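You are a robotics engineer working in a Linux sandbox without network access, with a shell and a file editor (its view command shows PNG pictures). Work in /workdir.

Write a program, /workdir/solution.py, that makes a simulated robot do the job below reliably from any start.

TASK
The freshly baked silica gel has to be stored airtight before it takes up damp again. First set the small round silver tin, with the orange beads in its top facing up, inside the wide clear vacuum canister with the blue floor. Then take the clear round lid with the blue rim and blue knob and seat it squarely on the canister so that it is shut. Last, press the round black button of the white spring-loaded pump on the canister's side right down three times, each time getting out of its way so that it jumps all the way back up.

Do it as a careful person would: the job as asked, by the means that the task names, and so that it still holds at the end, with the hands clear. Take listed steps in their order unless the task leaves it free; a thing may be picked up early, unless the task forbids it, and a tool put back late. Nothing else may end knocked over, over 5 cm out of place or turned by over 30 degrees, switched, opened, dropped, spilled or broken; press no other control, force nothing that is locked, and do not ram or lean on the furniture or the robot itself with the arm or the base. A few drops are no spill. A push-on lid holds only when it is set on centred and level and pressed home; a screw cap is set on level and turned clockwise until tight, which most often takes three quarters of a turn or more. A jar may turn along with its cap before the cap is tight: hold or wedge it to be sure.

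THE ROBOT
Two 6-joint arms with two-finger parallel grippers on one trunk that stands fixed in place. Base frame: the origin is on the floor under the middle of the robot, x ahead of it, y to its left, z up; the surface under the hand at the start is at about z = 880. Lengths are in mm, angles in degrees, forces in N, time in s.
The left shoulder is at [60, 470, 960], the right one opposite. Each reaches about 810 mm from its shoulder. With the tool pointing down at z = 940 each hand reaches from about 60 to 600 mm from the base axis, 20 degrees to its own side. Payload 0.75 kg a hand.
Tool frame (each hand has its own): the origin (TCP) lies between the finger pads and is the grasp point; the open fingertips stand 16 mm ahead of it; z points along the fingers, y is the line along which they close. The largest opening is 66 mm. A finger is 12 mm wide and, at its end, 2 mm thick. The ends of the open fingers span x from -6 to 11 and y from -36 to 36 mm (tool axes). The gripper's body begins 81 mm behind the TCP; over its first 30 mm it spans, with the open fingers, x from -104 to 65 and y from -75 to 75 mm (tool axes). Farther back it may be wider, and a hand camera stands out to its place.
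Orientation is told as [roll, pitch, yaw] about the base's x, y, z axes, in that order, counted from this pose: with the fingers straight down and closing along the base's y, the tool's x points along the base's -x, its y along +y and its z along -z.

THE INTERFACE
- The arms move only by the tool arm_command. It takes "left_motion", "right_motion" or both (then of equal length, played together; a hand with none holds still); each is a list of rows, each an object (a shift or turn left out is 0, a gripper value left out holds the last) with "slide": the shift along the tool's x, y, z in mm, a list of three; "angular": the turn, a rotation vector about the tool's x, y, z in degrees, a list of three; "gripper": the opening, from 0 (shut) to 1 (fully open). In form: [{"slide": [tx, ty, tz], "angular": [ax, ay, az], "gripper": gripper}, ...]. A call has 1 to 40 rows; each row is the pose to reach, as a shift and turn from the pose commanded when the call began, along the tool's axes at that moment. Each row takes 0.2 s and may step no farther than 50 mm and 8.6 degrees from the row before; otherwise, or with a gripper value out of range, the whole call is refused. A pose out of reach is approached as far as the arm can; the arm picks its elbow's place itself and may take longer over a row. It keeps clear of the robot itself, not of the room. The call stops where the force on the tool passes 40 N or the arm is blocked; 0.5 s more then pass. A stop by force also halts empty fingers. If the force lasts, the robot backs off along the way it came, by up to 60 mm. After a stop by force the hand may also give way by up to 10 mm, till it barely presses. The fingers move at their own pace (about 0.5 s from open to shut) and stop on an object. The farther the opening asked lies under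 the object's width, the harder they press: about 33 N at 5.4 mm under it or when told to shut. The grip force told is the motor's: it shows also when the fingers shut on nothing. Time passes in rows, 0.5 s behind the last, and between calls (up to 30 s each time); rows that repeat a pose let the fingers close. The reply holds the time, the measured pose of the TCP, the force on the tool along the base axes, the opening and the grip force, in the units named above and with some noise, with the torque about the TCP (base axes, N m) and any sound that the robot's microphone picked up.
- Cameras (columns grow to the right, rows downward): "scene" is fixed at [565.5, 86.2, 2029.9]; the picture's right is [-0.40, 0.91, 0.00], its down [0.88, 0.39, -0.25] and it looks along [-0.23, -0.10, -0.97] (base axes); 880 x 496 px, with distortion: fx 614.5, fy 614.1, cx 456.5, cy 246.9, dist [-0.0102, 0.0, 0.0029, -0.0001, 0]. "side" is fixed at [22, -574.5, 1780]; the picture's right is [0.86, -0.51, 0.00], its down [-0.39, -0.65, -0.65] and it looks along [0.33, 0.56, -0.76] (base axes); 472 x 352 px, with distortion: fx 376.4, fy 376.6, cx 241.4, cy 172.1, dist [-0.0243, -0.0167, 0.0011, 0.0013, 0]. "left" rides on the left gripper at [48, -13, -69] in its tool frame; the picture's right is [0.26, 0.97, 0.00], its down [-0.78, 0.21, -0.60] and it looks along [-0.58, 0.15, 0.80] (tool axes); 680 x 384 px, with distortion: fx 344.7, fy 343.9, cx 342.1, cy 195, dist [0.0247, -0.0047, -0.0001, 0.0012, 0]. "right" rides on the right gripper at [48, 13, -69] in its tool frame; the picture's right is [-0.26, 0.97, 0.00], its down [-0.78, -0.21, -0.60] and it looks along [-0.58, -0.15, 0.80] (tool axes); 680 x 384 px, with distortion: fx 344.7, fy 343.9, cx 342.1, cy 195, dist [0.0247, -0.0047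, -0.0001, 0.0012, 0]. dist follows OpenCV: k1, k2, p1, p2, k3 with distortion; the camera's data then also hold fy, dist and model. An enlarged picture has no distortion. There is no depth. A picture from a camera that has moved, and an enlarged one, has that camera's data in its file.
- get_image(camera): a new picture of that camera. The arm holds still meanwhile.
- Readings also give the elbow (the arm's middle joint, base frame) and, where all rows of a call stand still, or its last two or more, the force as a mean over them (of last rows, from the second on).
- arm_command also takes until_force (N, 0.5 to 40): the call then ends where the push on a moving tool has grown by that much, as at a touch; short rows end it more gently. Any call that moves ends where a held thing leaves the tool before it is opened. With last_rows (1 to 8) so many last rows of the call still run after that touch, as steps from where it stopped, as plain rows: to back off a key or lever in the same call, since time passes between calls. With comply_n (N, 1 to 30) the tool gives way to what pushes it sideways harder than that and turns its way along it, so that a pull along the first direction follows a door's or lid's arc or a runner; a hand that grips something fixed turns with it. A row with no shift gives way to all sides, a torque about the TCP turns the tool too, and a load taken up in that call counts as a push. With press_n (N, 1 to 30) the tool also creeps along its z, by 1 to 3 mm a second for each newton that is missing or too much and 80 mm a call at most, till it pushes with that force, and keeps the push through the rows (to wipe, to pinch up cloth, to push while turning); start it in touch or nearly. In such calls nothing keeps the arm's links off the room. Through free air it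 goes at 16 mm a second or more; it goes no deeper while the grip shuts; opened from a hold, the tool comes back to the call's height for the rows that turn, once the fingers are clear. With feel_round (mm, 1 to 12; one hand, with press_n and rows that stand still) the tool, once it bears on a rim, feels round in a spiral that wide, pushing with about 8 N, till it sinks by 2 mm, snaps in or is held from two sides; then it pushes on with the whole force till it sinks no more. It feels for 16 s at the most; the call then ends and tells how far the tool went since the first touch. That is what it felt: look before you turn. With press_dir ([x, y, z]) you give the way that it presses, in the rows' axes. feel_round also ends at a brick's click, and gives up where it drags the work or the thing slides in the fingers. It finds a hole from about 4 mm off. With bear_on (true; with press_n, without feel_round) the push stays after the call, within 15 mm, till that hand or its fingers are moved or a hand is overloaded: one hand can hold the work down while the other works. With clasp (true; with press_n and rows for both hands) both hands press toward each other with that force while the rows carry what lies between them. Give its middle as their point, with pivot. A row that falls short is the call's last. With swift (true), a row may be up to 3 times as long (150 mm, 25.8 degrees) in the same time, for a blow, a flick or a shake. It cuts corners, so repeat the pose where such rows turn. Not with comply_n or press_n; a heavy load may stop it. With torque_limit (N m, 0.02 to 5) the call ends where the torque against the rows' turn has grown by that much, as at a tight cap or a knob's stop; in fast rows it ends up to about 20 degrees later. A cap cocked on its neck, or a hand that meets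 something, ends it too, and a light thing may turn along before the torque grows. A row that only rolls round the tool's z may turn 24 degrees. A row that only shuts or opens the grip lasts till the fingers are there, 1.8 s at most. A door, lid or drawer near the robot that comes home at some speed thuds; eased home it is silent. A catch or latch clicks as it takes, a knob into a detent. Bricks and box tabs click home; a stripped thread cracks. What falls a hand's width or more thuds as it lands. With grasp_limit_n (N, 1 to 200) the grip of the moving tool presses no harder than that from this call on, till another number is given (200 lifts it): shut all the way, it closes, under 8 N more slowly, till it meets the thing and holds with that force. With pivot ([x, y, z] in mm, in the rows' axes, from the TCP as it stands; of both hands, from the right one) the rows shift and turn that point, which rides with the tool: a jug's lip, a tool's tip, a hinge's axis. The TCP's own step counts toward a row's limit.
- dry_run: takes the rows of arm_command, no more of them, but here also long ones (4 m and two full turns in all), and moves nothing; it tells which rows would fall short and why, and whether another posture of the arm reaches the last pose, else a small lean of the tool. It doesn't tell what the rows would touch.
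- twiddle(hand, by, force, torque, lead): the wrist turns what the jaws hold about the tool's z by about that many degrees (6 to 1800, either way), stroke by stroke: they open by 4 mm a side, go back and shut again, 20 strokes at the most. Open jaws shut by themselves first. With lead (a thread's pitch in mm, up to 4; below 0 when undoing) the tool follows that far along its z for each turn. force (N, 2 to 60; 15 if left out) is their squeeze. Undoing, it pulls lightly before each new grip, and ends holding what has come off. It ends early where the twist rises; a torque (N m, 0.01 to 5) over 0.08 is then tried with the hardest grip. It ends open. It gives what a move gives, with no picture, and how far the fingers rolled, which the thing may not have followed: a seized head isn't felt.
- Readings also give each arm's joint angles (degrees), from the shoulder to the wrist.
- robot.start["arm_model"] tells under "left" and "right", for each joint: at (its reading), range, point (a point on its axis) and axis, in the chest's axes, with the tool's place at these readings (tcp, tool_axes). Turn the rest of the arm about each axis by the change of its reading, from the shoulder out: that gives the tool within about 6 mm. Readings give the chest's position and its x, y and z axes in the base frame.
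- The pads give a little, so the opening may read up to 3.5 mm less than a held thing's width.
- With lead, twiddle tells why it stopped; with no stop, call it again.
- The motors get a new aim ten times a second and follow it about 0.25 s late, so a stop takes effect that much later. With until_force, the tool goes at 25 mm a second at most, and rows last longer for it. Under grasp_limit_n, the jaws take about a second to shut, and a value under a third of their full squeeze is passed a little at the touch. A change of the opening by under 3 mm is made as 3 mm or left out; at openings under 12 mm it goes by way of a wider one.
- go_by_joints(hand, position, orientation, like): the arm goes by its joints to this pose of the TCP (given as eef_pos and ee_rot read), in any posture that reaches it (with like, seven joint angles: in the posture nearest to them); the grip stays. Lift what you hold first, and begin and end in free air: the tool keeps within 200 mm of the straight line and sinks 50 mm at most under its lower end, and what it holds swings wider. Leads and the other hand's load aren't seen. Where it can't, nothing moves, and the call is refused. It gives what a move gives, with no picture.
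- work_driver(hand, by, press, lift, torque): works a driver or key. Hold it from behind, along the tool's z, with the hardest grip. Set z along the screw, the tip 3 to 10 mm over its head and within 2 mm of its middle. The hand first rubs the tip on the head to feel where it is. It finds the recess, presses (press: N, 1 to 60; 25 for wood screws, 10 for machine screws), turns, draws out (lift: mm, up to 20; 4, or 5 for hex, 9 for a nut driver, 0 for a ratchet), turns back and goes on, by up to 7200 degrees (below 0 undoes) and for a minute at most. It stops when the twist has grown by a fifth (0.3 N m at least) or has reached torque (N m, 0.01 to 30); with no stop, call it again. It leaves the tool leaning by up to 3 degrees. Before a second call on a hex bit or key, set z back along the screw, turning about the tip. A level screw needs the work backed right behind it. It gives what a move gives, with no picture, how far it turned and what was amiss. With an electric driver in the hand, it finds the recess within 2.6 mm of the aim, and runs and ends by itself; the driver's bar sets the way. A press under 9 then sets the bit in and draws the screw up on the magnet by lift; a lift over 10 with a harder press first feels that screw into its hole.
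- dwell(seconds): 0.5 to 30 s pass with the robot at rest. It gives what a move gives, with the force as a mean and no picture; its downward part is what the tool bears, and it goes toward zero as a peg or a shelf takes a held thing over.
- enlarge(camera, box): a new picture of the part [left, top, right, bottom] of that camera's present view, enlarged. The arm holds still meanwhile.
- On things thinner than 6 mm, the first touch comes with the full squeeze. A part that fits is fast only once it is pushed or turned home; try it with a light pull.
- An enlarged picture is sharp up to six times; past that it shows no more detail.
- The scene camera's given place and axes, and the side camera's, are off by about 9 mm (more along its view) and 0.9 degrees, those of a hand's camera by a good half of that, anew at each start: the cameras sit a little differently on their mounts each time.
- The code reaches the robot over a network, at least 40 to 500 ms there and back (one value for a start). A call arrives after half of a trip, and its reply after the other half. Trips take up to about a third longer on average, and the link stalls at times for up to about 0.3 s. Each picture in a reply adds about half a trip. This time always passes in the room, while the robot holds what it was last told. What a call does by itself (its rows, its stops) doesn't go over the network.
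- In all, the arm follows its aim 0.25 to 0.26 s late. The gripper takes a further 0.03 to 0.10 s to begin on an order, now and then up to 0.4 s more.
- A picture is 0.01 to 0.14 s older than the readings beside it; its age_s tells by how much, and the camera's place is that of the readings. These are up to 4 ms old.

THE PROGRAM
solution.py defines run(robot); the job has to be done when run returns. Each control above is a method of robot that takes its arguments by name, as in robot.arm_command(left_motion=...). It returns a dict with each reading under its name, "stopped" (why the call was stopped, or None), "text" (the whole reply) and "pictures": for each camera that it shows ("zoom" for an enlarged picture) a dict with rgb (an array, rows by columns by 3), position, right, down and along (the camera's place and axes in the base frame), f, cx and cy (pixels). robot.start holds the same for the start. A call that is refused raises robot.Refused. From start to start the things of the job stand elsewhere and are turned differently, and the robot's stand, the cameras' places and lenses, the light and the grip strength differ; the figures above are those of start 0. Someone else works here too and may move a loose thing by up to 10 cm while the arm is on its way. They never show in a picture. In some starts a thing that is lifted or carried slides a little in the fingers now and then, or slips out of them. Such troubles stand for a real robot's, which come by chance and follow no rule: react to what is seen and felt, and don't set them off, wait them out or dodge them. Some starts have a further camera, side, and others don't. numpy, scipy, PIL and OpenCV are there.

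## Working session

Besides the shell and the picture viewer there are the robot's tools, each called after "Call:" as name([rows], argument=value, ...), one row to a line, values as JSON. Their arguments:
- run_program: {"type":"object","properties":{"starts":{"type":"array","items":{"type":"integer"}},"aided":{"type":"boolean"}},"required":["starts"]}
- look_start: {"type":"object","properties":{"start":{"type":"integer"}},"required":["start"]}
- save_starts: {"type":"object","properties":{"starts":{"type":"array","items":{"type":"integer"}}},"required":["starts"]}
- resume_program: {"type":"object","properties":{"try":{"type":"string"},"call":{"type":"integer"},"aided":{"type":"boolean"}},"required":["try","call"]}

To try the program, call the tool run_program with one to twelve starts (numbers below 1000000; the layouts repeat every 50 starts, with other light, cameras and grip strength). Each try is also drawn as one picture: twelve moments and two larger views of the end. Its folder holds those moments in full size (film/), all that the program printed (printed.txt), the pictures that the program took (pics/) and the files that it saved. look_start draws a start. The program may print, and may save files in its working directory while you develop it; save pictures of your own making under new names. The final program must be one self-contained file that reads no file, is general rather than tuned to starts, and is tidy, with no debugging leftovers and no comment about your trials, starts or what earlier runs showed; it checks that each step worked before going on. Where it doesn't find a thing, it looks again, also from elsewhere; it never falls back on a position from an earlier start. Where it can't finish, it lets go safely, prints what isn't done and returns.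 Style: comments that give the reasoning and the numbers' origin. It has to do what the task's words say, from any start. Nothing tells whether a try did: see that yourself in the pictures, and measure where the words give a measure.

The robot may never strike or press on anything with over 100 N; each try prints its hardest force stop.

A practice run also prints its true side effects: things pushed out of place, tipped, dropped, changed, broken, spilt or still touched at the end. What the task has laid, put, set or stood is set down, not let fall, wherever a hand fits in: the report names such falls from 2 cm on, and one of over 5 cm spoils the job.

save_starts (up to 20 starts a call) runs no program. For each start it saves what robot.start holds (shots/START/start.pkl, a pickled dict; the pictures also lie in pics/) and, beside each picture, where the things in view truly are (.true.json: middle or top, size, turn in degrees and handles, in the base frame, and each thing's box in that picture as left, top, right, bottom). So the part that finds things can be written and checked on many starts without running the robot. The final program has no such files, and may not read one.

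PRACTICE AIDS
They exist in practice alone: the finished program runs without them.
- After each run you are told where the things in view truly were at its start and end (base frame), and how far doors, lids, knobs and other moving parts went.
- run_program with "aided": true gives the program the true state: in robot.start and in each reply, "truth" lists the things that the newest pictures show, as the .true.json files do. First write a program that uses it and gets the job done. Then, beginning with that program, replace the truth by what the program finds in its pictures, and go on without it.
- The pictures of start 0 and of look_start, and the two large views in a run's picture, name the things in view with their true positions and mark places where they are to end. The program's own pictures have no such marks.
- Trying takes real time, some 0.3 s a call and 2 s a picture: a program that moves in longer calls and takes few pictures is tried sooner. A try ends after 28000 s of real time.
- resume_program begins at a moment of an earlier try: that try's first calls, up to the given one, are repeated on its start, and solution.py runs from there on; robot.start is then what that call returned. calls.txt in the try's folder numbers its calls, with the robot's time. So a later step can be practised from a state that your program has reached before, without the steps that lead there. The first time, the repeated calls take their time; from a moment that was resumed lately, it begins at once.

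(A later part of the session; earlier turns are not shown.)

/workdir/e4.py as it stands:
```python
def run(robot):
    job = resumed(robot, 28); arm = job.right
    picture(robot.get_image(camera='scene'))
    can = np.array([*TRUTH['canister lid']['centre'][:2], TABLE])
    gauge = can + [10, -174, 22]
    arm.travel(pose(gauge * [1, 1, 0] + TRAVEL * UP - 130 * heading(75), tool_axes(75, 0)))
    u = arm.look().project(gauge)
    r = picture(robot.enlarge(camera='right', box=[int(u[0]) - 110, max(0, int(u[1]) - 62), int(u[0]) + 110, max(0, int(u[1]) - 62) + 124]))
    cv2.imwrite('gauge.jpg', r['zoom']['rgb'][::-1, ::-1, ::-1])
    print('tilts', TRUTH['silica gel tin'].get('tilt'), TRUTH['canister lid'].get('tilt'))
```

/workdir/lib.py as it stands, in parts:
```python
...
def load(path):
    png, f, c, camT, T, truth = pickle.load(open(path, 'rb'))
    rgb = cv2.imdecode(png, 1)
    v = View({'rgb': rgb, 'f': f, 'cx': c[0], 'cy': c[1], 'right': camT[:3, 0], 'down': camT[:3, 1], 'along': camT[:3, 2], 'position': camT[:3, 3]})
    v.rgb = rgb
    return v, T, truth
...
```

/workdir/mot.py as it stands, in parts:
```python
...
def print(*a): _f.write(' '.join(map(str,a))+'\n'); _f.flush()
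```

Call:
resume_program(try="runs/048_start48", call=129, aided=true)

```text
start 48: the program ran to its end; ended at 156 s after 4 calls; force stops 0; side effects: none; picture: runs/057_start48/film.png
truly, at the start (base frame, mm): silica gel tin middle [446.0, -293.0, 891.0], turned -58.0 degrees; vacuum canister inside top [490.0, -40.0, 886.0], turned 0.0 degrees; canister lid middle [450.0, 250.0, 898.0], turned 90.0 degrees; vacuum canister middle [490.0, -63.0, 922.0], turned 0.0 degrees; vacuum pump middle [440.0, -190.0, 1014.0], slid to -0.0 (shut 0.0, open 45.0); air valve middle [545.0, -190.0, 922.0], slid to -0.0 (shut 0.0, open 2.0); plate sponge middle [605.0, 570.0, 894.0]; star knob middle [618.0, 402.0, 897.0], turned 68.0 degrees; star knob middle [620.0, 341.0, 897.0], turned 36.0 degrees
truly, at the end (base frame, mm): silica gel tin middle [526.0, -10.0, 897.0], turned -38.0 degrees; vacuum canister inside top [492.0, -39.0, 886.0], turned 0.0 degrees; canister lid middle [492.0, -39.0, 984.0], turned 84.0 degrees; vacuum canister middle [492.0, -62.0, 922.0], turned 0.0 degrees; vacuum pump middle [442.0, -189.0, 1014.0], slid to -0.0 (shut 0.0, open 45.0); air valve middle [547.0, -189.0, 922.0], slid to -0.0 (shut 0.0, open 2.0); spiral vase middle [620.0, -450.0, 940.0], turned -43.0 degrees; printed gear middle [623.0, -332.0, 893.0], turned -35.0 degrees; printed gear middle [623.0, -270.0, 893.0], turned 75.0 degrees; printed gear middle [623.0, -208.0, 893.0], turned 162.0 degrees; parts tray middle [655.0, -270.0, 889.0], turned -90.0 degrees; printed gear middle [686.0, -335.0, 893.0], turned 105.0 degrees; printed gear middle [687.0, -270.0, 893.0], turned -78.0 degrees; spiral vase middle [720.0, -440.0, 940.0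], turned -77.0 degrees; glue dauber middle [610.0, -580.0, 928.0], turned -90.0 degrees; printed gear middle [688.0, -209.0, 893.0], turned 28.0 degrees
truly, parts that move: vacuum pump slides from 0 (shut) to 45 (open) mm: -0 at the start, -0 to 45 on the way, -0 at the end; air valve slides from 0 (shut) to 2 (open) mm: -0 at the start, -0 to -0 on the way, -0 at the end; assembly bench drawer three slides from 0 (shut) to 380 (open) mm: 0 at the start, 0 to 0 on the way, 0 at the end; assembly bench drawer two slides from 0 (shut) to 380 (open) mm: 0 at the start, 0 to 0 on the way, 0 at the end; printer twenty-one power switch turns from -9 (shut) to 9 (open) degrees: 9 at the start, 9 to 9 on the way, 9 at the end
tilts 0 0
```

Call:
resume_program(try="runs/048_start49", call=134, aided=true)

```text
start 49: the program ran to its end; ended at 194 s after 4 calls; force stops 1, the hardest at 40 N; side effects: none; picture: runs/058_start49/film.png
truly, at the start (base frame, mm): silica gel tin middle [463.0, -290.0, 891.0], turned -166.0 degrees; vacuum canister inside top [490.0, 60.0, 886.0], turned 0.0 degrees; canister lid middle [450.0, 350.0, 898.0], turned 90.0 degrees; vacuum canister middle [490.0, 37.0, 922.0], turned 0.0 degrees; vacuum pump middle [440.0, -90.0, 1014.0], slid to -0.0 (shut 0.0, open 45.0); air valve middle [545.0, -90.0, 922.0], slid to -0.0 (shut 0.0, open 2.0)
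truly, at the end (base frame, mm): silica gel tin middle [508.0, 85.0, 897.0], turned -139.0 degrees; vacuum canister inside top [494.0, 61.0, 886.0], turned 0.0 degrees; canister lid middle [494.0, 61.0, 984.0], turned 64.0 degrees; vacuum canister middle [493.0, 38.0, 922.0], turned 0.0 degrees; vacuum pump middle [443.0, -88.0, 1014.0], slid to -0.0 (shut 0.0, open 45.0); air valve middle [548.0, -89.0, 922.0], slid to -0.0 (shut 0.0, open 2.0); spiral vase middle [620.0, -350.0, 940.0], turned -43.0 degrees; printed gear middle [623.0, -232.0, 893.0], turned -35.0 degrees; printed gear middle [623.0, -170.0, 893.0], turned 75.0 degrees; printed gear middle [623.0, -108.0, 893.0], turned 162.0 degrees; parts tray middle [655.0, -170.0, 889.0], turned -90.0 degrees; printed gear middle [686.0, -235.0, 893.0], turned 105.0 degrees; printed gear middle [687.0, -170.0, 893.0], turned -78.0 degrees; spiral vase middle [720.0, -340.0, 940.0], turned -77.0 degrees; printed gear middle [688.0, -109.0, 893.0], turned 28.0 degrees; glue dauber middle [610.0, -480.0, 928.0], turned -90.0 degrees
truly, parts that move: vacuum pump slides from 0 (shut) to 45 (open) mm: -0 at the start, -0 to 45 on the way, -0 at the end; air valve slides from 0 (shut) to 2 (open) mm: -0 at the start, -0 to -0 on the way, -0 at the end; assembly bench drawer three slides from 0 (shut) to 380 (open) mm: 0 at the start, 0 to 0 on the way, 0 at the end; assembly bench drawer two slides from 0 (shut) to 380 (open) mm: 0 at the start, 0 to 0 on the way, 0 at the end; printer twenty-one power switch turns from -9 (shut) to 9 (open) degrees: 9 at the start, 9 to 9 on the way, 9 at the end
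tilts 0 0
```

```bash
cd /workdir && cp old/final_v1.py solution.py && md5sum solution.py runs/048_start4*/solution.py | cut -c1-32 | uniq -c; python3 - <<'EOF'
import cv2,glob,numpy as np
fs=sorted(glob.glob('runs/0[45]*_start4[0-9]/gauge.jpg'), key=lambda f:f.split('start')[1])
ims=[]
for f in fs:
    im=cv2.resize(cv2.imread(f),(408,230),interpolation=cv2.INTER_AREA)
    cv2.putText(im,f.split('start')[1][:2],(5,222),0,0.8,(0,0,255),2); ims.append(im)
while len(ims)%3: ims.append(ims[0]*0)
cv2.imwrite('chk2.png',np.vstack([np.hstack(ims[i:i+3]) for i in range(0,len(ims),3)]))
print(len(fs))
EOF
```

```text
      9 5006f978d595071a7bccbc711456c4f0
10
```

View /workdir/chk2.png

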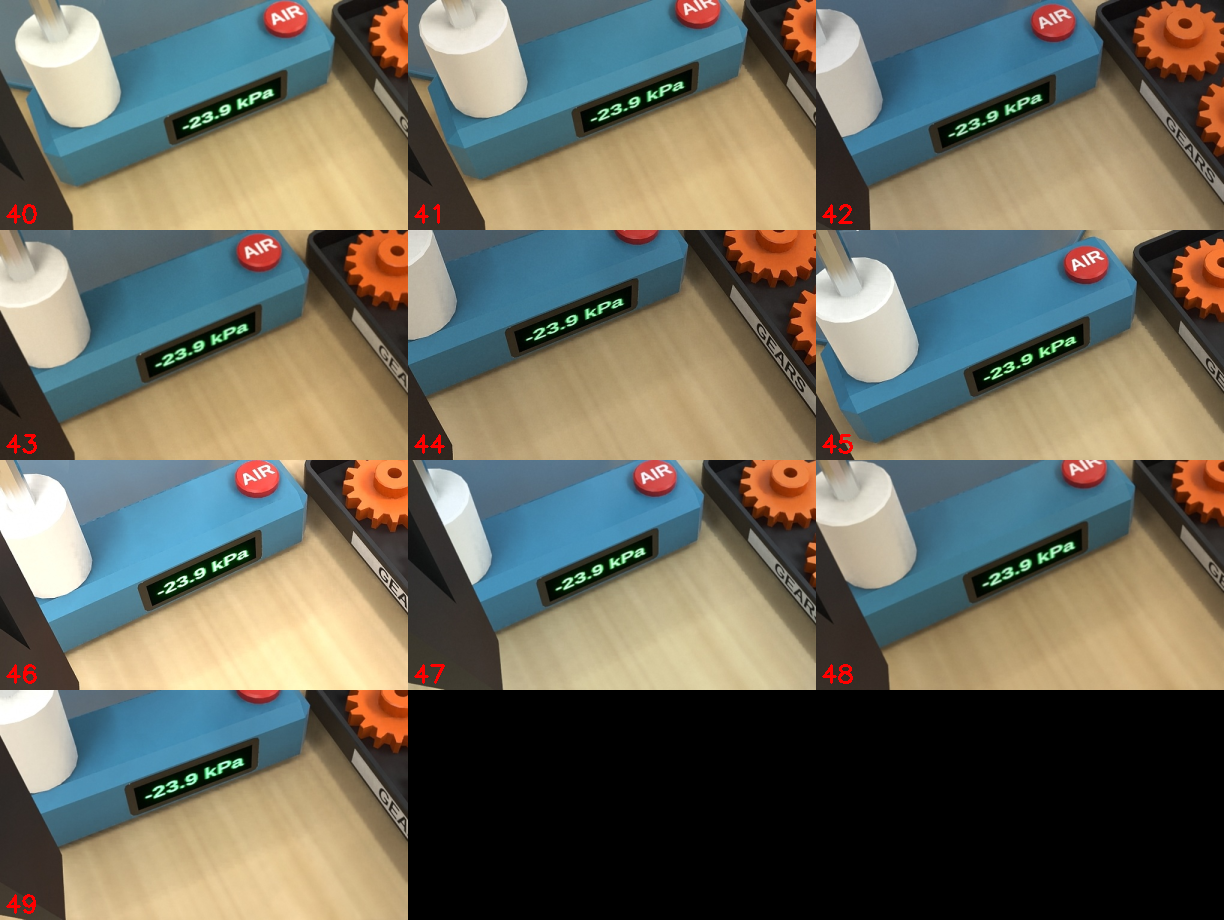

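```bash
cd /workdir && python3 - <<'EOF'
import json,glob
for n in range(40):
    T={}
    for f in glob.glob(f'shots/{n}/**/*.true.json',recursive=True):
        d=json.load(open(f)); d=d if isinstance(d,list) else d.get('things',d.get('truth',[]))
        for t in d: T[t['name']]=t
    print(n,[int(v) for v in T['vacuum canister inside']['top'][:2]],[int(v) for v in T['silica gel tin']['centre'][:2]],end=' | ' if n%3<2 else '\n')
EOF
```

```text
0 [490, 60] [356, -266] | 1 [490, 10] [504, -288] | 2 [490, 10] [503, -224]
3 [490, 60] [352, -226] | 4 [490, 60] [487, -231] | 5 [490, 10] [406, -249]
6 [490, 10] [418, -260] | 7 [490, 10] [398, -283] | 8 [405, -16] [499, -295]
9 [490, 10] [407, -271] | 10 [487, -34] [455, -349] | 11 [490, 10] [510, -334]
12 [540, 10] [490, -237] | 13 [490, 10] [370, -297] | 14 [540, 10] [430, -318]
15 [490, 10] [469, -274] | 16 [490, -40] [396, -314] | 17 [490, 10] [387, -315]
18 [490, 60] [367, -170] | 19 [490, 10] [398, -225] | 20 [490, 60] [520, -177]
21 [490, 60] [425, -185] | 22 [490, 110] [395, -123] | 23 [490, 10] [488, -356]
24 [490, 60] [447, -229] | 25 [540, 10] [438, -249] | 26 [540, -40] [552, -279]
27 [490, 10] [388, -302] | 28 [540, 60] [502, -318] | 29 [490, 10] [364, -295]
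30 [590, 10] [446, -282] | 31 [540, -40] [522, -276] | 32 [420, 50] [469, -254]
33 [490, 10] [480, -245] | 34 [490, 60] [372, -220] | 35 [540, -40] [429, -291]
36 [540, 10] [476, -370] | 37 [490, 60] [418, -184] | 38 [472, -61] [438, -344]
39 [490, 10] [514, -298] | 
```

Call:
run_program(starts=[130,222,328,408,526,632,736,820,938,1014])

```text
start 130: the program ran to its end; ended at 195 s after 143 calls; force stops 0; side effects: none; picture: runs/059_start130/film.png
truly, at the start (base frame, mm): silica gel tin middle [446.0, -282.0, 891.0], turned 93.0 degrees; vacuum canister inside top [590.0, 10.0, 886.0], turned 0.0 degrees; canister lid middle [550.0, 300.0, 898.0], turned 90.0 degrees; vacuum canister middle [590.0, -13.0, 922.0], turned 0.0 degrees; vacuum pump middle [540.0, -140.0, 1014.0], slid to -0.0 (shut 0.0, open 45.0)
truly, at the end (base frame, mm): silica gel tin middle [632.0, 41.0, 897.0], turned 119.0 degrees; vacuum canister inside top [593.0, 12.0, 886.0], turned 1.0 degrees; canister lid middle [593.0, 12.0, 984.0], turned 88.0 degrees; vacuum canister middle [593.0, -11.0, 922.0], turned 1.0 degrees; vacuum pump middle [545.0, -138.0, 1014.0], slid to -0.0 (shut 0.0, open 45.0)
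truly, parts that move: vacuum pump slides from 0 (shut) to 45 (open) mm: -0 at the start, -0 to 45 on the way, -0 at the end; air valve slides from 0 (shut) to 2 (open) mm: -0 at the start, -0 to -0 on the way, -0 at the end; assembly bench drawer three slides from 0 (shut) to 380 (open) mm: 0 at the start, 0 to 0 on the way, 0 at the end; assembly bench drawer two slides from 0 (shut) to 380 (open) mm: 0 at the start, 0 to 0 on the way, 0 at the end; printer twenty-one power switch turns from -9 (shut) to 9 (open) degrees: 9 at the start, 9 to 9 on the way, 9 at the end
what the right hand held has slipped out; looking again

start 222: the program ran to its end; ended at 158 s after 120 calls; force stops 0; side effects: none; picture: runs/059_start222/film.png
truly, at the start (base frame, mm): silica gel tin middle [395.0, -123.0, 891.0], turned 6.0 degrees; vacuum canister inside top [490.0, 110.0, 886.0], turned 0.0 degrees; canister lid middle [450.0, 400.0, 898.0], turned 90.0 degrees; vacuum canister middle [490.0, 87.0, 922.0], turned 0.0 degrees; vacuum pump middle [440.0, -40.0, 1014.0], slid to -0.0 (shut 0.0, open 45.0); glue dauber middle [610.0, -430.0, 928.0], turned -90.0 degrees; filament spool middle [710.0, -449.0, 1169.0], turned -180.0 degrees; glue tin middle [610.0, -520.0, 885.0], turned 90.0 degrees; microfibre cloth middle [502.0, -723.0, 883.0], its own corners [[432.0, -624.0, 883.0], [404.0, -788.0, 883.0], [568.0, -819.0, 883.0], [597.0, -654.0, 883.0]], 100% lying open; spiral vase middle [620.0, -300.0, 940.0], turned -43.0 degrees; air valve middle [545.0, -40.0, 922.0], slid to -0.0 (shut 0.0, open 2.0); belt pulley middle [610.0, 300.0, 889.0], turned -79.0 degrees
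truly, at the end (base frame, mm): silica gel tin middle [517.0, 146.0, 897.0], turned 5.0 degrees; vacuum canister inside top [492.0, 110.0, 886.0], turned 0.0 degrees; canister lid middle [492.0, 110.0, 984.0], turned 60.0 degrees; vacuum canister middle [492.0, 87.0, 922.0], turned 0.0 degrees; vacuum pump middle [442.0, -39.0, 1014.0], slid to -0.0 (shut 0.0, open 45.0); glue dauber middle [610.0, -430.0, 928.0], turned -90.0 degrees; filament spool middle [710.0, -449.0, 1169.0], turned -180.0 degrees; glue tin middle [610.0, -520.0, 885.0], turned 90.0 degrees; microfibre cloth middle [502.0, -723.0, 883.0], its own corners [[432.0, -624.0, 883.0], [404.0, -788.0, 883.0], [568.0, -819.0, 883.0], [597.0, -654.0, 883.0]], 100% lying open; star knob middle [620.0, 491.0, 897.0], turned 36.0 degrees; star knob middle [619.0, 427.0, 897.0], turned 31.0 degrees; star knob middle [618.0, 552.0, 897.0], turned 68.0 degrees; spiral vase middle [620.0, -300.0, 940.0], turned -43.0 degrees
truly, parts that move: vacuum pump slides from 0 (shut) to 45 (open) mm: -0 at the start, -0 to 45 on the way, -0 at the end; air valve slides from 0 (shut) to 2 (open) mm: -0 at the start, -0 to -0 on the way, -0 at the end; assembly bench drawer two slides from 0 (shut) to 380 (open) mm: 0 at the start, 0 to 0 on the way, 0 at the end; printer twenty-one power switch turns from -9 (shut) to 9 (open) degrees: 9 at the start, 9 to 9 on the way, 9 at the end

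start 328: the program ran to its end; ended at 163 s after 133 calls; force stops 1, the hardest at 40 N; side effects: none; picture: runs/059_start328/film.png
truly, at the start (base frame, mm): silica gel tin middle [502.0, -318.0, 891.0], turned -105.0 degrees; vacuum canister inside top [540.0, 60.0, 886.0], turned 0.0 degrees; canister lid middle [500.0, 350.0, 898.0], turned 90.0 degrees; vacuum canister middle [540.0, 37.0, 922.0], turned 0.0 degrees; vacuum pump middle [490.0, -90.0, 1014.0], slid to -0.0 (shut 0.0, open 45.0); air valve middle [595.0, -90.0, 922.0], slid to -0.0 (shut 0.0, open 2.0)
truly, at the end (base frame, mm): silica gel tin middle [569.0, 91.0, 897.0], turned -92.0 degrees; vacuum canister inside top [543.0, 60.0, 886.0], turned -1.0 degrees; canister lid middle [543.0, 60.0, 984.0], turned 63.0 degrees; vacuum canister middle [543.0, 37.0, 922.0], turned -1.0 degrees; vacuum pump middle [491.0, -90.0, 1014.0], slid to -0.0 (shut 0.0, open 45.0); glue dauber middle [660.0, -480.0, 928.0], turned -90.0 degrees
truly, parts that move: vacuum pump slides from 0 (shut) to 45 (open) mm: -0 at the start, -0 to 45 on the way, -0 at the end; air valve slides from 0 (shut) to 2 (open) mm: -0 at the start, -0 to -0 on the way, -0 at the end; assembly bench drawer three slides from 0 (shut) to 380 (open) mm: 0 at the start, 0 to 0 on the way, 0 at the end; assembly bench drawer two slides from 0 (shut) to 380 (open) mm: 0 at the start, 0 to 0 on the way, 0 at the end; printer twenty-one power switch turns from -9 (shut) to 9 (open) degrees: 9 at the start, 9 to 9 on the way, 9 at the end
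the tin isn't where it was; looking again

start 408: the program ran to its end; ended at 140 s after 119 calls; force stops 1, the hardest at 40 N; side effects: none; picture: runs/059_start408/film.png
truly, at the start (base frame, mm): silica gel tin middle [499.0, -295.0, 891.0], turned -97.0 degrees; vacuum canister inside top [405.0, -16.0, 886.0], turned -1.0 degrees; canister lid middle [450.0, 250.0, 898.0], turned 90.0 degrees; vacuum canister middle [405.0, -39.0, 922.0], turned -1.0 degrees; vacuum pump middle [353.0, -165.0, 1014.0], slid to -0.0 (shut 0.0, open 45.0); air valve middle [458.0, -167.0, 922.0], slid to -0.0 (shut 0.0, open 2.0); plate sponge middle [605.0, 570.0, 894.0]; printed gear middle [623.0, -208.0, 893.0], turned 162.0 degrees; star knob middle [618.0, 402.0, 897.0], turned 68.0 degrees; printed gear middle [623.0, -270.0, 893.0], turned 75.0 degrees; star knob middle [620.0, 341.0, 897.0], turned 36.0 degrees
truly, at the end (base frame, mm): silica gel tin middle [449.0, 6.0, 897.0], turned -90.0 degrees; vacuum canister inside top [407.0, -17.0, 886.0], turned 0.0 degrees; canister lid middle [407.0, -17.0, 984.0], turned 65.0 degrees; vacuum canister middle [407.0, -40.0, 922.0], turned 0.0 degrees; vacuum pump middle [356.0, -167.0, 1014.0], slid to -0.0 (shut 0.0, open 45.0); spiral vase middle [620.0, -450.0, 940.0], turned -43.0 degrees; glue dauber middle [610.0, -580.0, 928.0], turned -90.0 degrees; air valve middle [461.0, -168.0, 922.0], slid to -0.0 (shut 0.0, open 2.0); plate sponge middle [605.0, 570.0, 894.0]; filament spool middle [710.0, -599.0, 1169.0], turned -180.0 degrees; star knob middle [618.0, 402.0, 897.0], turned 68.0 degrees
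truly, parts that move: vacuum pump slides from 0 (shut) to 45 (open) mm: -0 at the start, -0 to 45 on the way, -0 at the end; air valve slides from 0 (shut) to 2 (open) mm: -0 at the start, -0 to -0 on the way, -0 at the end; assembly bench drawer three slides from 0 (shut) to 380 (open) mm: 0 at the start, 0 to 0 on the way, 0 at the end; assembly bench drawer two slides from 0 (shut) to 380 (open) mm: 0 at the start, 0 to 0 on the way, 0 at the end; printer twenty-one power switch turns from -9 (shut) to 9 (open) degrees: 9 at the start, 9 to 9 on the way, 9 at the end

start 526: the program ran to its end; ended at 161 s after 122 calls; force stops 2, the hardest at 40 N; side effects: none; picture: runs/059_start526/film.png
truly, at the start (base frame, mm): silica gel tin middle [552.0, -279.0, 891.0], turned 168.0 degrees; vacuum canister inside top [540.0, -40.0, 886.0], turned 0.0 degrees; canister lid middle [500.0, 250.0, 898.0], turned 90.0 degrees; vacuum canister middle [540.0, -63.0, 922.0], turned 0.0 degrees; vacuum pump middle [490.0, -190.0, 1014.0], slid to -0.0 (shut 0.0, open 45.0); air valve middle [595.0, -190.0, 922.0], slid to -0.0 (shut 0.0, open 2.0)
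truly, at the end (base frame, mm): silica gel tin middle [574.0, -5.0, 897.0], turned 172.0 degrees; vacuum canister inside top [542.0, -37.0, 886.0], turned 1.0 degrees; canister lid middle [542.0, -37.0, 984.0], turned 89.0 degrees; vacuum canister middle [542.0, -60.0, 922.0], turned 1.0 degrees; vacuum pump middle [494.0, -188.0, 1014.0], slid to -0.0 (shut 0.0, open 45.0)
truly, parts that move: vacuum pump slides from 0 (shut) to 45 (open) mm: -0 at the start, -0 to 45 on the way, -0 at the end; air valve slides from 0 (shut) to 2 (open) mm: -0 at the start, -0 to -0 on the way, -0 at the end; assembly bench drawer three slides from 0 (shut) to 380 (open) mm: 0 at the start, 0 to 0 on the way, 0 at the end; printer twenty-one power switch turns from -9 (shut) to 9 (open) degrees: 9 at the start, 9 to 9 on the way, 9 at the end

start 632: the program ran to its end; ended at 180 s after 160 calls; force stops 1, the hardest at 40 N; side effects: none; picture: runs/059_start632/film.png
truly, at the start (base frame, mm): silica gel tin middle [469.0, -254.0, 891.0], turned 119.0 degrees; vacuum canister inside top [420.0, 50.0, 886.0], turned -10.0 degrees; canister lid middle [450.0, 350.0, 898.0], turned 90.0 degrees; vacuum canister middle [416.0, 27.0, 922.0], turned -10.0 degrees; vacuum pump middle [346.0, -90.0, 1014.0], slid to -0.0 (shut 0.0, open 45.0); glue dauber middle [610.0, -480.0, 928.0], turned -90.0 degrees; filament spool middle [710.0, -499.0, 1169.0], turned -180.0 degrees; spiral vase middle [620.0, -350.0, 940.0], turned -43.0 degrees; star knob middle [618.0, 502.0, 897.0], turned 68.0 degrees; star knob middle [620.0, 441.0, 897.0], turned 36.0 degrees; glue tin middle [610.0, -570.0, 885.0], turned 90.0 degrees; star knob middle [619.0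, 377.0, 897.0], turned 31.0 degrees; parts tray middle [650.0, 440.0, 889.0], turned -90.0 degrees
truly, at the end (base frame, mm): silica gel tin middle [450.0, 99.0, 897.0], turned 121.0 degrees; vacuum canister inside top [427.0, 56.0, 886.0], turned -10.0 degrees; canister lid middle [427.0, 56.0, 984.0], turned 57.0 degrees; vacuum canister middle [423.0, 33.0, 922.0], turned -10.0 degrees; vacuum pump middle [351.0, -83.0, 1014.0], slid to -0.0 (shut 0.0, open 45.0); glue dauber middle [610.0, -480.0, 928.0], turned -90.0 degrees; filament spool middle [710.0, -499.0, 1169.0], turned -180.0 degrees; spiral vase middle [620.0, -350.0, 940.0], turned -43.0 degrees; star knob middle [618.0, 502.0, 897.0], turned 68.0 degrees; star knob middle [620.0, 441.0, 897.0], turned 36.0 degrees; glue tin middle [610.0, -570.0, 885.0], turned 90.0 degrees; star knob middle [619.0, 377.0, 897.0], turned 31.0 degrees
truly, parts that move: vacuum pump slides from 0 (shut) to 45 (open) mm: -0 at the start, -0 to 45 on the way, -0 at the end; air valve slides from 0 (shut) to 2 (open) mm: -0 at the start, -0 to -0 on the way, -0 at the end; assembly bench drawer three slides from 0 (shut) to 380 (open) mm: 0 at the start, 0 to 0 on the way, 0 at the end; assembly bench drawer two slides from 0 (shut) to 380 (open) mm: 0 at the start, 0 to 0 on the way, 0 at the end; printer twenty-one power switch turns from -9 (shut) to 9 (open) degrees: 9 at the start, 9 to 9 on the way, 9 at the end
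what the right hand held has slipped out; looking again
what the right hand held has slipped out; looking again

start 736: the program ran to its end; ended at 214 s after 151 calls; force stops 0; side effects: none; picture: runs/059_start736/film.png
truly, at the start (base frame, mm): silica gel tin middle [476.0, -370.0, 891.0], turned 50.0 degrees; vacuum canister inside top [540.0, 10.0, 886.0], turned 0.0 degrees; canister lid middle [500.0, 300.0, 898.0], turned 90.0 degrees; vacuum canister middle [540.0, -13.0, 922.0], turned 0.0 degrees; vacuum pump middle [490.0, -140.0, 1014.0], slid to -0.0 (shut 0.0, open 45.0); air valve middle [595.0, -140.0, 922.0], slid to -0.0 (shut 0.0, open 2.0)
truly, at the end (base frame, mm): silica gel tin middle [570.0, 34.0, 897.0], turned 98.0 degrees; vacuum canister inside top [542.0, 10.0, 886.0], turned 0.0 degrees; canister lid middle [542.0, 10.0, 984.0], turned 68.0 degrees; vacuum canister middle [542.0, -13.0, 922.0], turned 0.0 degrees; vacuum pump middle [491.0, -140.0, 1014.0], slid to -0.0 (shut 0.0, open 45.0); glue dauber middle [660.0, -530.0, 928.0], turned -90.0 degrees
truly, parts that move: vacuum pump slides from 0 (shut) to 45 (open) mm: -0 at the start, -0 to 45 on the way, -0 at the end; air valve slides from 0 (shut) to 2 (open) mm: -0 at the start, -0 to -0 on the way, -0 at the end; assembly bench drawer three slides from 0 (shut) to 380 (open) mm: 0 at the start, 0 to 0 on the way, 0 at the end; assembly bench drawer four slides from 0 (shut) to 380 (open) mm: 0 at the start, 0 to 0 on the way, 0 at the end; assembly bench drawer two slides from 0 (shut) to 380 (open) mm: 0 at the start, 0 to 0 on the way, 0 at the end; printer twenty-one power switch turns from -9 (shut) to 9 (open) degrees: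 9 at the start, 9 to 9 on the way, 9 at the end
the tin isn't where it was; looking again
what the left hand held has slipped out; looking again

start 820: the program ran to its end; ended at 174 s after 125 calls; force stops 0; side effects: none; picture: runs/059_start820/film.png
truly, at the start (base frame, mm): silica gel tin middle [520.0, -177.0, 891.0], turned 106.0 degrees; vacuum canister inside top [490.0, 60.0, 886.0], turned 0.0 degrees; canister lid middle [450.0, 350.0, 898.0], turned 90.0 degrees; vacuum canister middle [490.0, 37.0, 922.0], turned 0.0 degrees; vacuum pump middle [440.0, -90.0, 1014.0], slid to -0.0 (shut 0.0, open 45.0); glue dauber middle [610.0, -480.0, 928.0], turned -90.0 degrees; filament spool middle [710.0, -499.0, 1169.0], turned -180.0 degrees; spiral vase middle [620.0, -350.0, 940.0], turned -43.0 degrees; glue tin middle [610.0, -570.0, 885.0], turned 90.0 degrees; belt pulley middle [610.0, 250.0, 889.0], turned -79.0 degrees; air valve middle [545.0, -90.0, 922.0], slid to -0.0 (shut 0.0, open 2.0)
truly, at the end (base frame, mm): silica gel tin middle [503.0, 76.0, 897.0], turned 127.0 degrees; vacuum canister inside top [491.0, 62.0, 886.0], turned -1.0 degrees; canister lid middle [491.0, 62.0, 984.0], turned 61.0 degrees; vacuum canister middle [491.0, 39.0, 922.0], turned -1.0 degrees; vacuum pump middle [440.0, -88.0, 1014.0], slid to -0.0 (shut 0.0, open 45.0); glue dauber middle [610.0, -480.0, 928.0], turned -90.0 degrees; filament spool middle [710.0, -499.0, 1169.0], turned -180.0 degrees; spiral vase middle [620.0, -350.0, 940.0], turned -43.0 degrees; star knob middle [618.0, 502.0, 897.0], turned 68.0 degrees; glue tin middle [610.0, -570.0, 885.0], turned 90.0 degrees; star knob middle [620.0, 441.0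, 897.0], turned 36.0 degrees; star knob middle [619.0, 377.0, 897.0], turned 31.0 degrees
truly, parts that move: vacuum pump slides from 0 (shut) to 45 (open) mm: -0 at the start, -0 to 45 on the way, -0 at the end; air valve slides from 0 (shut) to 2 (open) mm: -0 at the start, -0 to -0 on the way, -0 at the end; assembly bench drawer three slides from 0 (shut) to 380 (open) mm: 0 at the start, 0 to 0 on the way, 0 at the end; assembly bench drawer two slides from 0 (shut) to 380 (open) mm: 0 at the start, 0 to 0 on the way, 0 at the end; printer twenty-one power switch turns from -9 (shut) to 9 (open) degrees: 9 at the start, 9 to 9 on the way, 9 at the end

start 938: the program ran to its end; ended at 177 s after 131 calls; force stops 0; side effects: none; picture: runs/059_start938/film.png
truly, at the start (base frame, mm): silica gel tin middle [438.0, -344.0, 891.0], turned 147.0 degrees; vacuum canister inside top [472.0, -61.0, 886.0], turned -7.0 degrees; canister lid middle [500.0, 300.0, 898.0], turned 90.0 degrees; vacuum canister middle [469.0, -84.0, 922.0], turned -7.0 degrees; vacuum pump middle [404.0, -204.0, 1014.0], slid to -0.0 (shut 0.0, open 45.0); air valve middle [509.0, -216.0, 922.0], slid to -0.0 (shut 0.0, open 2.0)
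truly, at the end (base frame, mm): silica gel tin middle [508.0, -32.0, 897.0], turned 173.0 degrees; vacuum canister inside top [473.0, -60.0, 886.0], turned -7.0 degrees; canister lid middle [473.0, -60.0, 984.0], turned 76.0 degrees; vacuum canister middle [470.0, -82.0, 922.0], turned -7.0 degrees; vacuum pump middle [405.0, -203.0, 1014.0], slid to -0.0 (shut 0.0, open 45.0); air valve middle [510.0, -215.0, 922.0], slid to -0.0 (shut 0.0, open 2.0); glue dauber middle [660.0, -530.0, 928.0], turned -90.0 degrees
truly, parts that move: vacuum pump slides from 0 (shut) to 45 (open) mm: -0 at the start, -0 to 45 on the way, -0 at the end; air valve slides from 0 (shut) to 2 (open) mm: -0 at the start, -0 to -0 on the way, -0 at the end; assembly bench drawer three slides from 0 (shut) to 380 (open) mm: 0 at the start, 0 to 0 on the way, 0 at the end; assembly bench drawer two slides from 0 (shut) to 380 (open) mm: 0 at the start, 0 to 0 on the way, 0 at the end; printer twenty-one power switch turns from -9 (shut) to 9 (open) degrees: 9 at the start, 9 to 9 on the way, 9 at the end
the tin isn't where it was; looking again

start 1014: the program ran to its end; ended at 132 s after 120 calls; force stops 0; side effects: none; picture: runs/059_start1014/film.png
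truly, at the start (base frame, mm): silica gel tin middle [430.0, -318.0, 891.0], turned 6.0 degrees; vacuum canister inside top [540.0, 10.0, 886.0], turned 0.0 degrees; canister lid middle [500.0, 300.0, 898.0], turned 90.0 degrees; vacuum canister middle [540.0, -13.0, 922.0], turned 0.0 degrees; vacuum pump middle [490.0, -140.0, 1014.0], slid to -0.0 (shut 0.0, open 45.0); air valve middle [595.0, -140.0, 922.0], slid to -0.0 (shut 0.0, open 2.0)
truly, at the end (base frame, mm): silica gel tin middle [561.0, 28.0, 897.0], turned 33.0 degrees; vacuum canister inside top [542.0, 10.0, 886.0], turned 0.0 degrees; canister lid middle [542.0, 10.0, 984.0], turned 81.0 degrees; vacuum canister middle [542.0, -13.0, 922.0], turned 0.0 degrees; vacuum pump middle [493.0, -140.0, 1014.0], slid to -0.0 (shut 0.0, open 45.0); glue dauber middle [660.0, -530.0, 928.0], turned -90.0 degrees
truly, parts that move: vacuum pump slides from 0 (shut) to 45 (open) mm: -0 at the start, -0 to 45 on the way, -0 at the end; air valve slides from 0 (shut) to 2 (open) mm: -0 at the start, -0 to -0 on the way, -0 at the end; assembly bench drawer three slides from 0 (shut) to 380 (open) mm: 0 at the start, 0 to 0 on the way, 0 at the end; assembly bench drawer two slides from 0 (shut) to 380 (open) mm: 0 at the start, 0 to 0 on the way, 0 at the end; printer twenty-one power switch turns from -9 (shut) to 9 (open) degrees: 9 at the start, 9 to 9 on the way, 9 at the end
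```

```bash
cd /workdir && cmp solution.py old/final_v1.py && cat src/a.py src/b.py src/c.py src/dbg.py src/exphead.py e4.py > solution.py && echo swapped
```

```text
swapped
```

View /workdir/runs/059_start632/film.png

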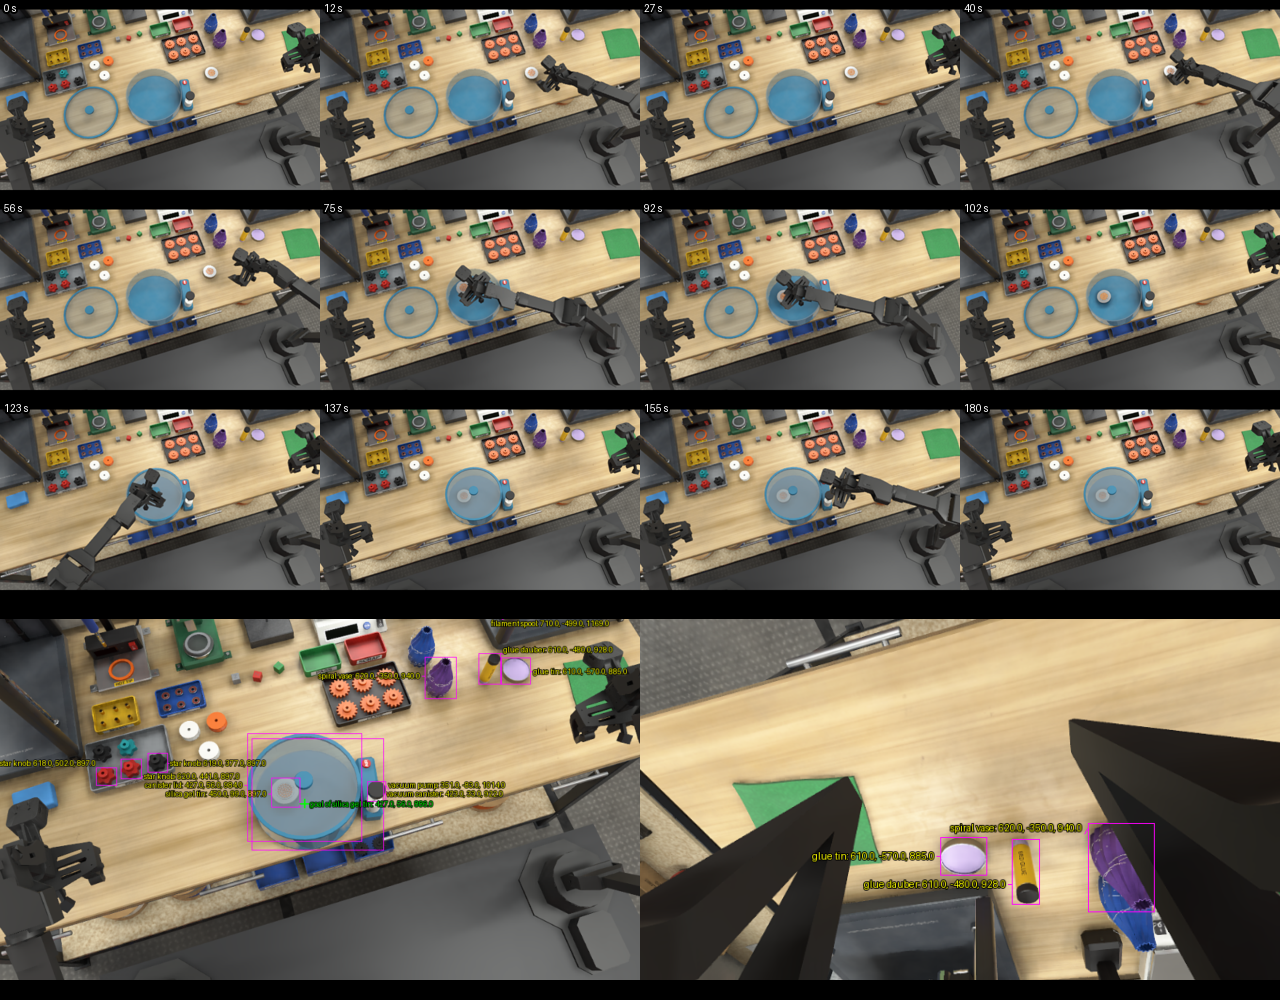

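Call:
resume_program(try="runs/059_start130", call=143, aided=true)

```text
start 130: the program ran to its end; ended at 200 s after 4 calls; force stops 0; side effects: none; picture: runs/060_start130/film.png
truly, at the start (base frame, mm): silica gel tin middle [446.0, -282.0, 891.0], turned 93.0 degrees; vacuum canister inside top [590.0, 10.0, 886.0], turned 0.0 degrees; canister lid middle [550.0, 300.0, 898.0], turned 90.0 degrees; vacuum canister middle [590.0, -13.0, 922.0], turned 0.0 degrees; vacuum pump middle [540.0, -140.0, 1014.0], slid to -0.0 (shut 0.0, open 45.0)
truly, at the end (base frame, mm): silica gel tin middle [632.0, 41.0, 897.0], turned 119.0 degrees; vacuum canister inside top [593.0, 12.0, 886.0], turned 1.0 degrees; canister lid middle [593.0, 12.0, 984.0], turned 88.0 degrees; vacuum canister middle [593.0, -11.0, 922.0], turned 1.0 degrees; vacuum pump middle [545.0, -138.0, 1014.0], slid to -0.0 (shut 0.0, open 45.0); air valve middle [650.0, -137.0, 922.0], slid to -0.0 (shut 0.0, open 2.0); spiral vase middle [720.0, -400.0, 940.0], turned -43.0 degrees; printed gear middle [723.0, -281.0, 893.0], turned -35.0 degrees; printed gear middle [723.0, -220.0, 893.0], turned 75.0 degrees; printed gear middle [723.0, -157.0, 893.0], turned 162.0 degrees; parts tray middle [755.0, -220.0, 889.0], turned -90.0 degrees; printed gear middle [786.0, -285.0, 893.0], turned 105.0 degrees; printed gear middle [787.0, -220.0, 893.0], turned -78.0 degrees; assembly bench drawer three middle [585.0, -234.0, 764.0], slid to 0.0 (shut 0.0, open 380.0); spiral vase middle [820.0, -390.0, 940.0], turned -77.0 degrees; printed gear middle [788.0, -158.0, 893.0], turned 28.0 degrees
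truly, parts that move: vacuum pump slides from 0 (shut) to 45 (open) mm: -0 at the start, -0 to 45 on the way, -0 at the end; air valve slides from 0 (shut) to 2 (open) mm: -0 at the start, -0 to -0 on the way, -0 at the end; assembly bench drawer three slides from 0 (shut) to 380 (open) mm: 0 at the start, 0 to 0 on the way, 0 at the end; assembly bench drawer two slides from 0 (shut) to 380 (open) mm: 0 at the start, 0 to 0 on the way, 0 at the end; printer twenty-one power switch turns from -9 (shut) to 9 (open) degrees: 9 at the start, 9 to 9 on the way, 9 at the end
tilts 0 0
```

Call:
resume_program(try="runs/059_start222", call=120, aided=true)

```text
start 222: the program ran to its end; ended at 164 s after 4 calls; force stops 0; side effects: none; picture: runs/061_start222/film.png
truly, at the start (base frame, mm): silica gel tin middle [395.0, -123.0, 891.0], turned 6.0 degrees; vacuum canister inside top [490.0, 110.0, 886.0], turned 0.0 degrees; canister lid middle [450.0, 400.0, 898.0], turned 90.0 degrees; vacuum canister middle [490.0, 87.0, 922.0], turned 0.0 degrees; vacuum pump middle [440.0, -40.0, 1014.0], slid to -0.0 (shut 0.0, open 45.0); glue dauber middle [610.0, -430.0, 928.0], turned -90.0 degrees; filament spool middle [710.0, -449.0, 1169.0], turned -180.0 degrees; glue tin middle [610.0, -520.0, 885.0], turned 90.0 degrees; microfibre cloth middle [502.0, -723.0, 883.0], its own corners [[432.0, -624.0, 883.0], [404.0, -788.0, 883.0], [568.0, -819.0, 883.0], [597.0, -654.0, 883.0]], 100% lying open; spiral vase middle [620.0, -300.0, 940.0], turned -43.0 degrees; air valve middle [545.0, -40.0, 922.0], slid to -0.0 (shut 0.0, open 2.0); belt pulley middle [610.0, 300.0, 889.0], turned -79.0 degrees
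truly, at the end (base frame, mm): silica gel tin middle [517.0, 146.0, 897.0], turned 5.0 degrees; vacuum canister inside top [492.0, 110.0, 886.0], turned 0.0 degrees; canister lid middle [492.0, 110.0, 984.0], turned 60.0 degrees; vacuum canister middle [492.0, 87.0, 922.0], turned 0.0 degrees; vacuum pump middle [442.0, -39.0, 1014.0], slid to -0.0 (shut 0.0, open 45.0); air valve middle [547.0, -40.0, 922.0], slid to -0.0 (shut 0.0, open 2.0); spiral vase middle [620.0, -300.0, 940.0], turned -43.0 degrees; printed gear middle [623.0, -182.0, 893.0], turned -35.0 degrees; printed gear middle [623.0, -120.0, 893.0], turned 75.0 degrees; printed gear middle [623.0, -58.0, 893.0], turned 162.0 degrees; parts tray middle [655.0, -120.0, 889.0], turned -90.0 degrees; printed gear middle [686.0, -185.0, 893.0], turned 105.0 degrees; printed gear middle [687.0, -120.0, 893.0], turned -78.0 degrees; spiral vase middle [720.0, -290.0, 940.0], turned -77.0 degrees; printed gear middle [688.0, -59.0, 893.0], turned 28.0 degrees; glue dauber middle [610.0, -430.0, 928.0], turned -90.0 degrees
truly, parts that move: vacuum pump slides from 0 (shut) to 45 (open) mm: -0 at the start, -0 to 45 on the way, -0 at the end; air valve slides from 0 (shut) to 2 (open) mm: -0 at the start, -0 to -0 on the way, -0 at the end; assembly bench drawer two slides from 0 (shut) to 380 (open) mm: 0 at the start, 0 to 0 on the way, 0 at the end; printer twenty-one power switch turns from -9 (shut) to 9 (open) degrees: 9 at the start, 9 to 9 on the way, 9 at the end
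tilts 0 0
```

Call:
resume_program(try="runs/059_start328", call=133, aided=true)

```text
start 328: the program ran to its end; ended at 168 s after 4 calls; force stops 1, the hardest at 40 N; side effects: none; picture: runs/062_start328/film.png
truly, at the start (base frame, mm): silica gel tin middle [502.0, -318.0, 891.0], turned -105.0 degrees; vacuum canister inside top [540.0, 60.0, 886.0], turned 0.0 degrees; canister lid middle [500.0, 350.0, 898.0], turned 90.0 degrees; vacuum canister middle [540.0, 37.0, 922.0], turned 0.0 degrees; vacuum pump middle [490.0, -90.0, 1014.0], slid to -0.0 (shut 0.0, open 45.0); air valve middle [595.0, -90.0, 922.0], slid to -0.0 (shut 0.0, open 2.0)
truly, at the end (base frame, mm): silica gel tin middle [569.0, 91.0, 897.0], turned -92.0 degrees; vacuum canister inside top [543.0, 60.0, 886.0], turned -1.0 degrees; canister lid middle [543.0, 60.0, 984.0], turned 63.0 degrees; vacuum canister middle [543.0, 37.0, 922.0], turned -1.0 degrees; vacuum pump middle [491.0, -90.0, 1014.0], slid to -0.0 (shut 0.0, open 45.0); air valve middle [596.0, -91.0, 922.0], slid to -0.0 (shut 0.0, open 2.0); spiral vase middle [670.0, -350.0, 940.0], turned -43.0 degrees; printed gear middle [673.0, -232.0, 893.0], turned -35.0 degrees; printed gear middle [673.0, -170.0, 893.0], turned 75.0 degrees; printed gear middle [673.0, -108.0, 893.0], turned 162.0 degrees; parts tray middle [705.0, -170.0, 889.0], turned -90.0 degrees; printed gear middle [736.0, -235.0, 893.0], turned 105.0 degrees; printed gear middle [737.0, -170.0, 893.0], turned -78.0 degrees; spiral vase middle [770.0, -340.0, 940.0], turned -77.0 degrees; glue dauber middle [660.0, -480.0, 928.0], turned -90.0 degrees; printed gear middle [738.0, -109.0, 893.0], turned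 28.0 degrees
truly, parts that move: vacuum pump slides from 0 (shut) to 45 (open) mm: -0 at the start, -0 to 45 on the way, -0 at the end; air valve slides from 0 (shut) to 2 (open) mm: -0 at the start, -0 to -0 on the way, -0 at the end; assembly bench drawer three slides from 0 (shut) to 380 (open) mm: 0 at the start, 0 to 0 on the way, 0 at the end; assembly bench drawer four slides from 0 (shut) to 380 (open) mm: 0 at the start, 0 to 0 on the way, 0 at the end; assembly bench drawer two slides from 0 (shut) to 380 (open) mm: 0 at the start, 0 to 0 on the way, 0 at the end; printer twenty-one power switch turns from -9 (shut) to 9 (open) degrees: 9 at the start, 9 to 9 on the way, 9 at the end
tilts 0 0
```

Call:
resume_program(try="runs/059_start408", call=119, aided=true)

```text
start 408: the program ran to its end; ended at 145 s after 4 calls; force stops 1, the hardest at 40 N; side effects: none; picture: runs/063_start408/film.png
truly, at the start (base frame, mm): silica gel tin middle [499.0, -295.0, 891.0], turned -97.0 degrees; vacuum canister inside top [405.0, -16.0, 886.0], turned -1.0 degrees; canister lid middle [450.0, 250.0, 898.0], turned 90.0 degrees; vacuum canister middle [405.0, -39.0, 922.0], turned -1.0 degrees; vacuum pump middle [353.0, -165.0, 1014.0], slid to -0.0 (shut 0.0, open 45.0); air valve middle [458.0, -167.0, 922.0], slid to -0.0 (shut 0.0, open 2.0); plate sponge middle [605.0, 570.0, 894.0]; printed gear middle [623.0, -208.0, 893.0], turned 162.0 degrees; star knob middle [618.0, 402.0, 897.0], turned 68.0 degrees; printed gear middle [623.0, -270.0, 893.0], turned 75.0 degrees; star knob middle [620.0, 341.0, 897.0], turned 36.0 degrees
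truly, at the end (base frame, mm): silica gel tin middle [449.0, 6.0, 897.0], turned -90.0 degrees; vacuum canister inside top [407.0, -17.0, 886.0], turned 0.0 degrees; canister lid middle [407.0, -17.0, 984.0], turned 65.0 degrees; vacuum canister middle [407.0, -40.0, 922.0], turned 0.0 degrees; vacuum pump middle [356.0, -167.0, 1014.0], slid to -0.0 (shut 0.0, open 45.0); air valve middle [461.0, -168.0, 922.0], slid to -0.0 (shut 0.0, open 2.0); printed gear middle [623.0, -332.0, 893.0], turned -35.0 degrees; spiral vase middle [620.0, -450.0, 940.0], turned -43.0 degrees; printed gear middle [623.0, -270.0, 893.0], turned 75.0 degrees; printed gear middle [623.0, -208.0, 893.0], turned 162.0 degrees; assembly bench drawer three middle [485.0, -284.0, 764.0], slid to 0.0 (shut 0.0, open 380.0); parts tray middle [655.0, -270.0, 889.0], turned -90.0 degrees; printed gear middle [686.0, -335.0, 893.0], turned 105.0 degrees; printed gear middle [687.0, -270.0, 893.0], turned -78.0 degrees; glue dauber middle [610.0, -580.0, 928.0], turned -90.0 degrees; printed gear middle [688.0, -209.0, 893.0], turned 28.0 degrees
truly, parts that move: vacuum pump slides from 0 (shut) to 45 (open) mm: -0 at the start, -0 to 45 on the way, -0 at the end; air valve slides from 0 (shut) to 2 (open) mm: -0 at the start, -0 to -0 on the way, -0 at the end; assembly bench drawer three slides from 0 (shut) to 380 (open) mm: 0 at the start, 0 to 0 on the way, 0 at the end; assembly bench drawer two slides from 0 (shut) to 380 (open) mm: 0 at the start, 0 to 0 on the way, 0 at the end; printer twenty-one power switch turns from -9 (shut) to 9 (open) degrees: 9 at the start, 9 to 9 on the way, 9 at the end
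tilts 0 0
```

Call:
resume_program(try="runs/059_start526", call=122, aided=true)

```text
start 526: the program ran to its end; ended at 166 s after 4 calls; force stops 2, the hardest at 40 N; side effects: none; picture: runs/064_start526/film.png
truly, at the start (base frame, mm): silica gel tin middle [552.0, -279.0, 891.0], turned 168.0 degrees; vacuum canister inside top [540.0, -40.0, 886.0], turned 0.0 degrees; canister lid middle [500.0, 250.0, 898.0], turned 90.0 degrees; vacuum canister middle [540.0, -63.0, 922.0], turned 0.0 degrees; vacuum pump middle [490.0, -190.0, 1014.0], slid to -0.0 (shut 0.0, open 45.0); air valve middle [595.0, -190.0, 922.0], slid to -0.0 (shut 0.0, open 2.0)
truly, at the end (base frame, mm): silica gel tin middle [574.0, -5.0, 897.0], turned 172.0 degrees; vacuum canister inside top [542.0, -37.0, 886.0], turned 1.0 degrees; canister lid middle [542.0, -37.0, 984.0], turned 89.0 degrees; vacuum canister middle [542.0, -60.0, 922.0], turned 1.0 degrees; vacuum pump middle [494.0, -188.0, 1014.0], slid to -0.0 (shut 0.0, open 45.0); air valve middle [599.0, -186.0, 922.0], slid to -0.0 (shut 0.0, open 2.0); spiral vase middle [670.0, -450.0, 940.0], turned -43.0 degrees; printed gear middle [673.0, -332.0, 893.0], turned -35.0 degrees; printed gear middle [673.0, -270.0, 893.0], turned 75.0 degrees; printed gear middle [673.0, -208.0, 893.0], turned 162.0 degrees; parts tray middle [705.0, -270.0, 889.0], turned -90.0 degrees; printed gear middle [736.0, -335.0, 893.0], turned 105.0 degrees; printed gear middle [737.0, -270.0, 893.0], turned -78.0 degrees; spiral vase middle [770.0, -440.0, 940.0], turned -77.0 degrees; printed gear middle [738.0, -209.0, 893.0], turned 28.0 degrees; glue dauber middle [660.0, -580.0, 928.0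], turned -90.0 degrees
truly, parts that move: vacuum pump slides from 0 (shut) to 45 (open) mm: -0 at the start, -0 to 45 on the way, -0 at the end; air valve slides from 0 (shut) to 2 (open) mm: -0 at the start, -0 to -0 on the way, -0 at the end; assembly bench drawer three slides from 0 (shut) to 380 (open) mm: 0 at the start, 0 to 0 on the way, 0 at the end; assembly bench drawer two slides from 0 (shut) to 380 (open) mm: 0 at the start, 0 to 0 on the way, 0 at the end; printer twenty-one power switch turns from -9 (shut) to 9 (open) degrees: 9 at the start, 9 to 9 on the way, 9 at the end
tilts 0 0
```

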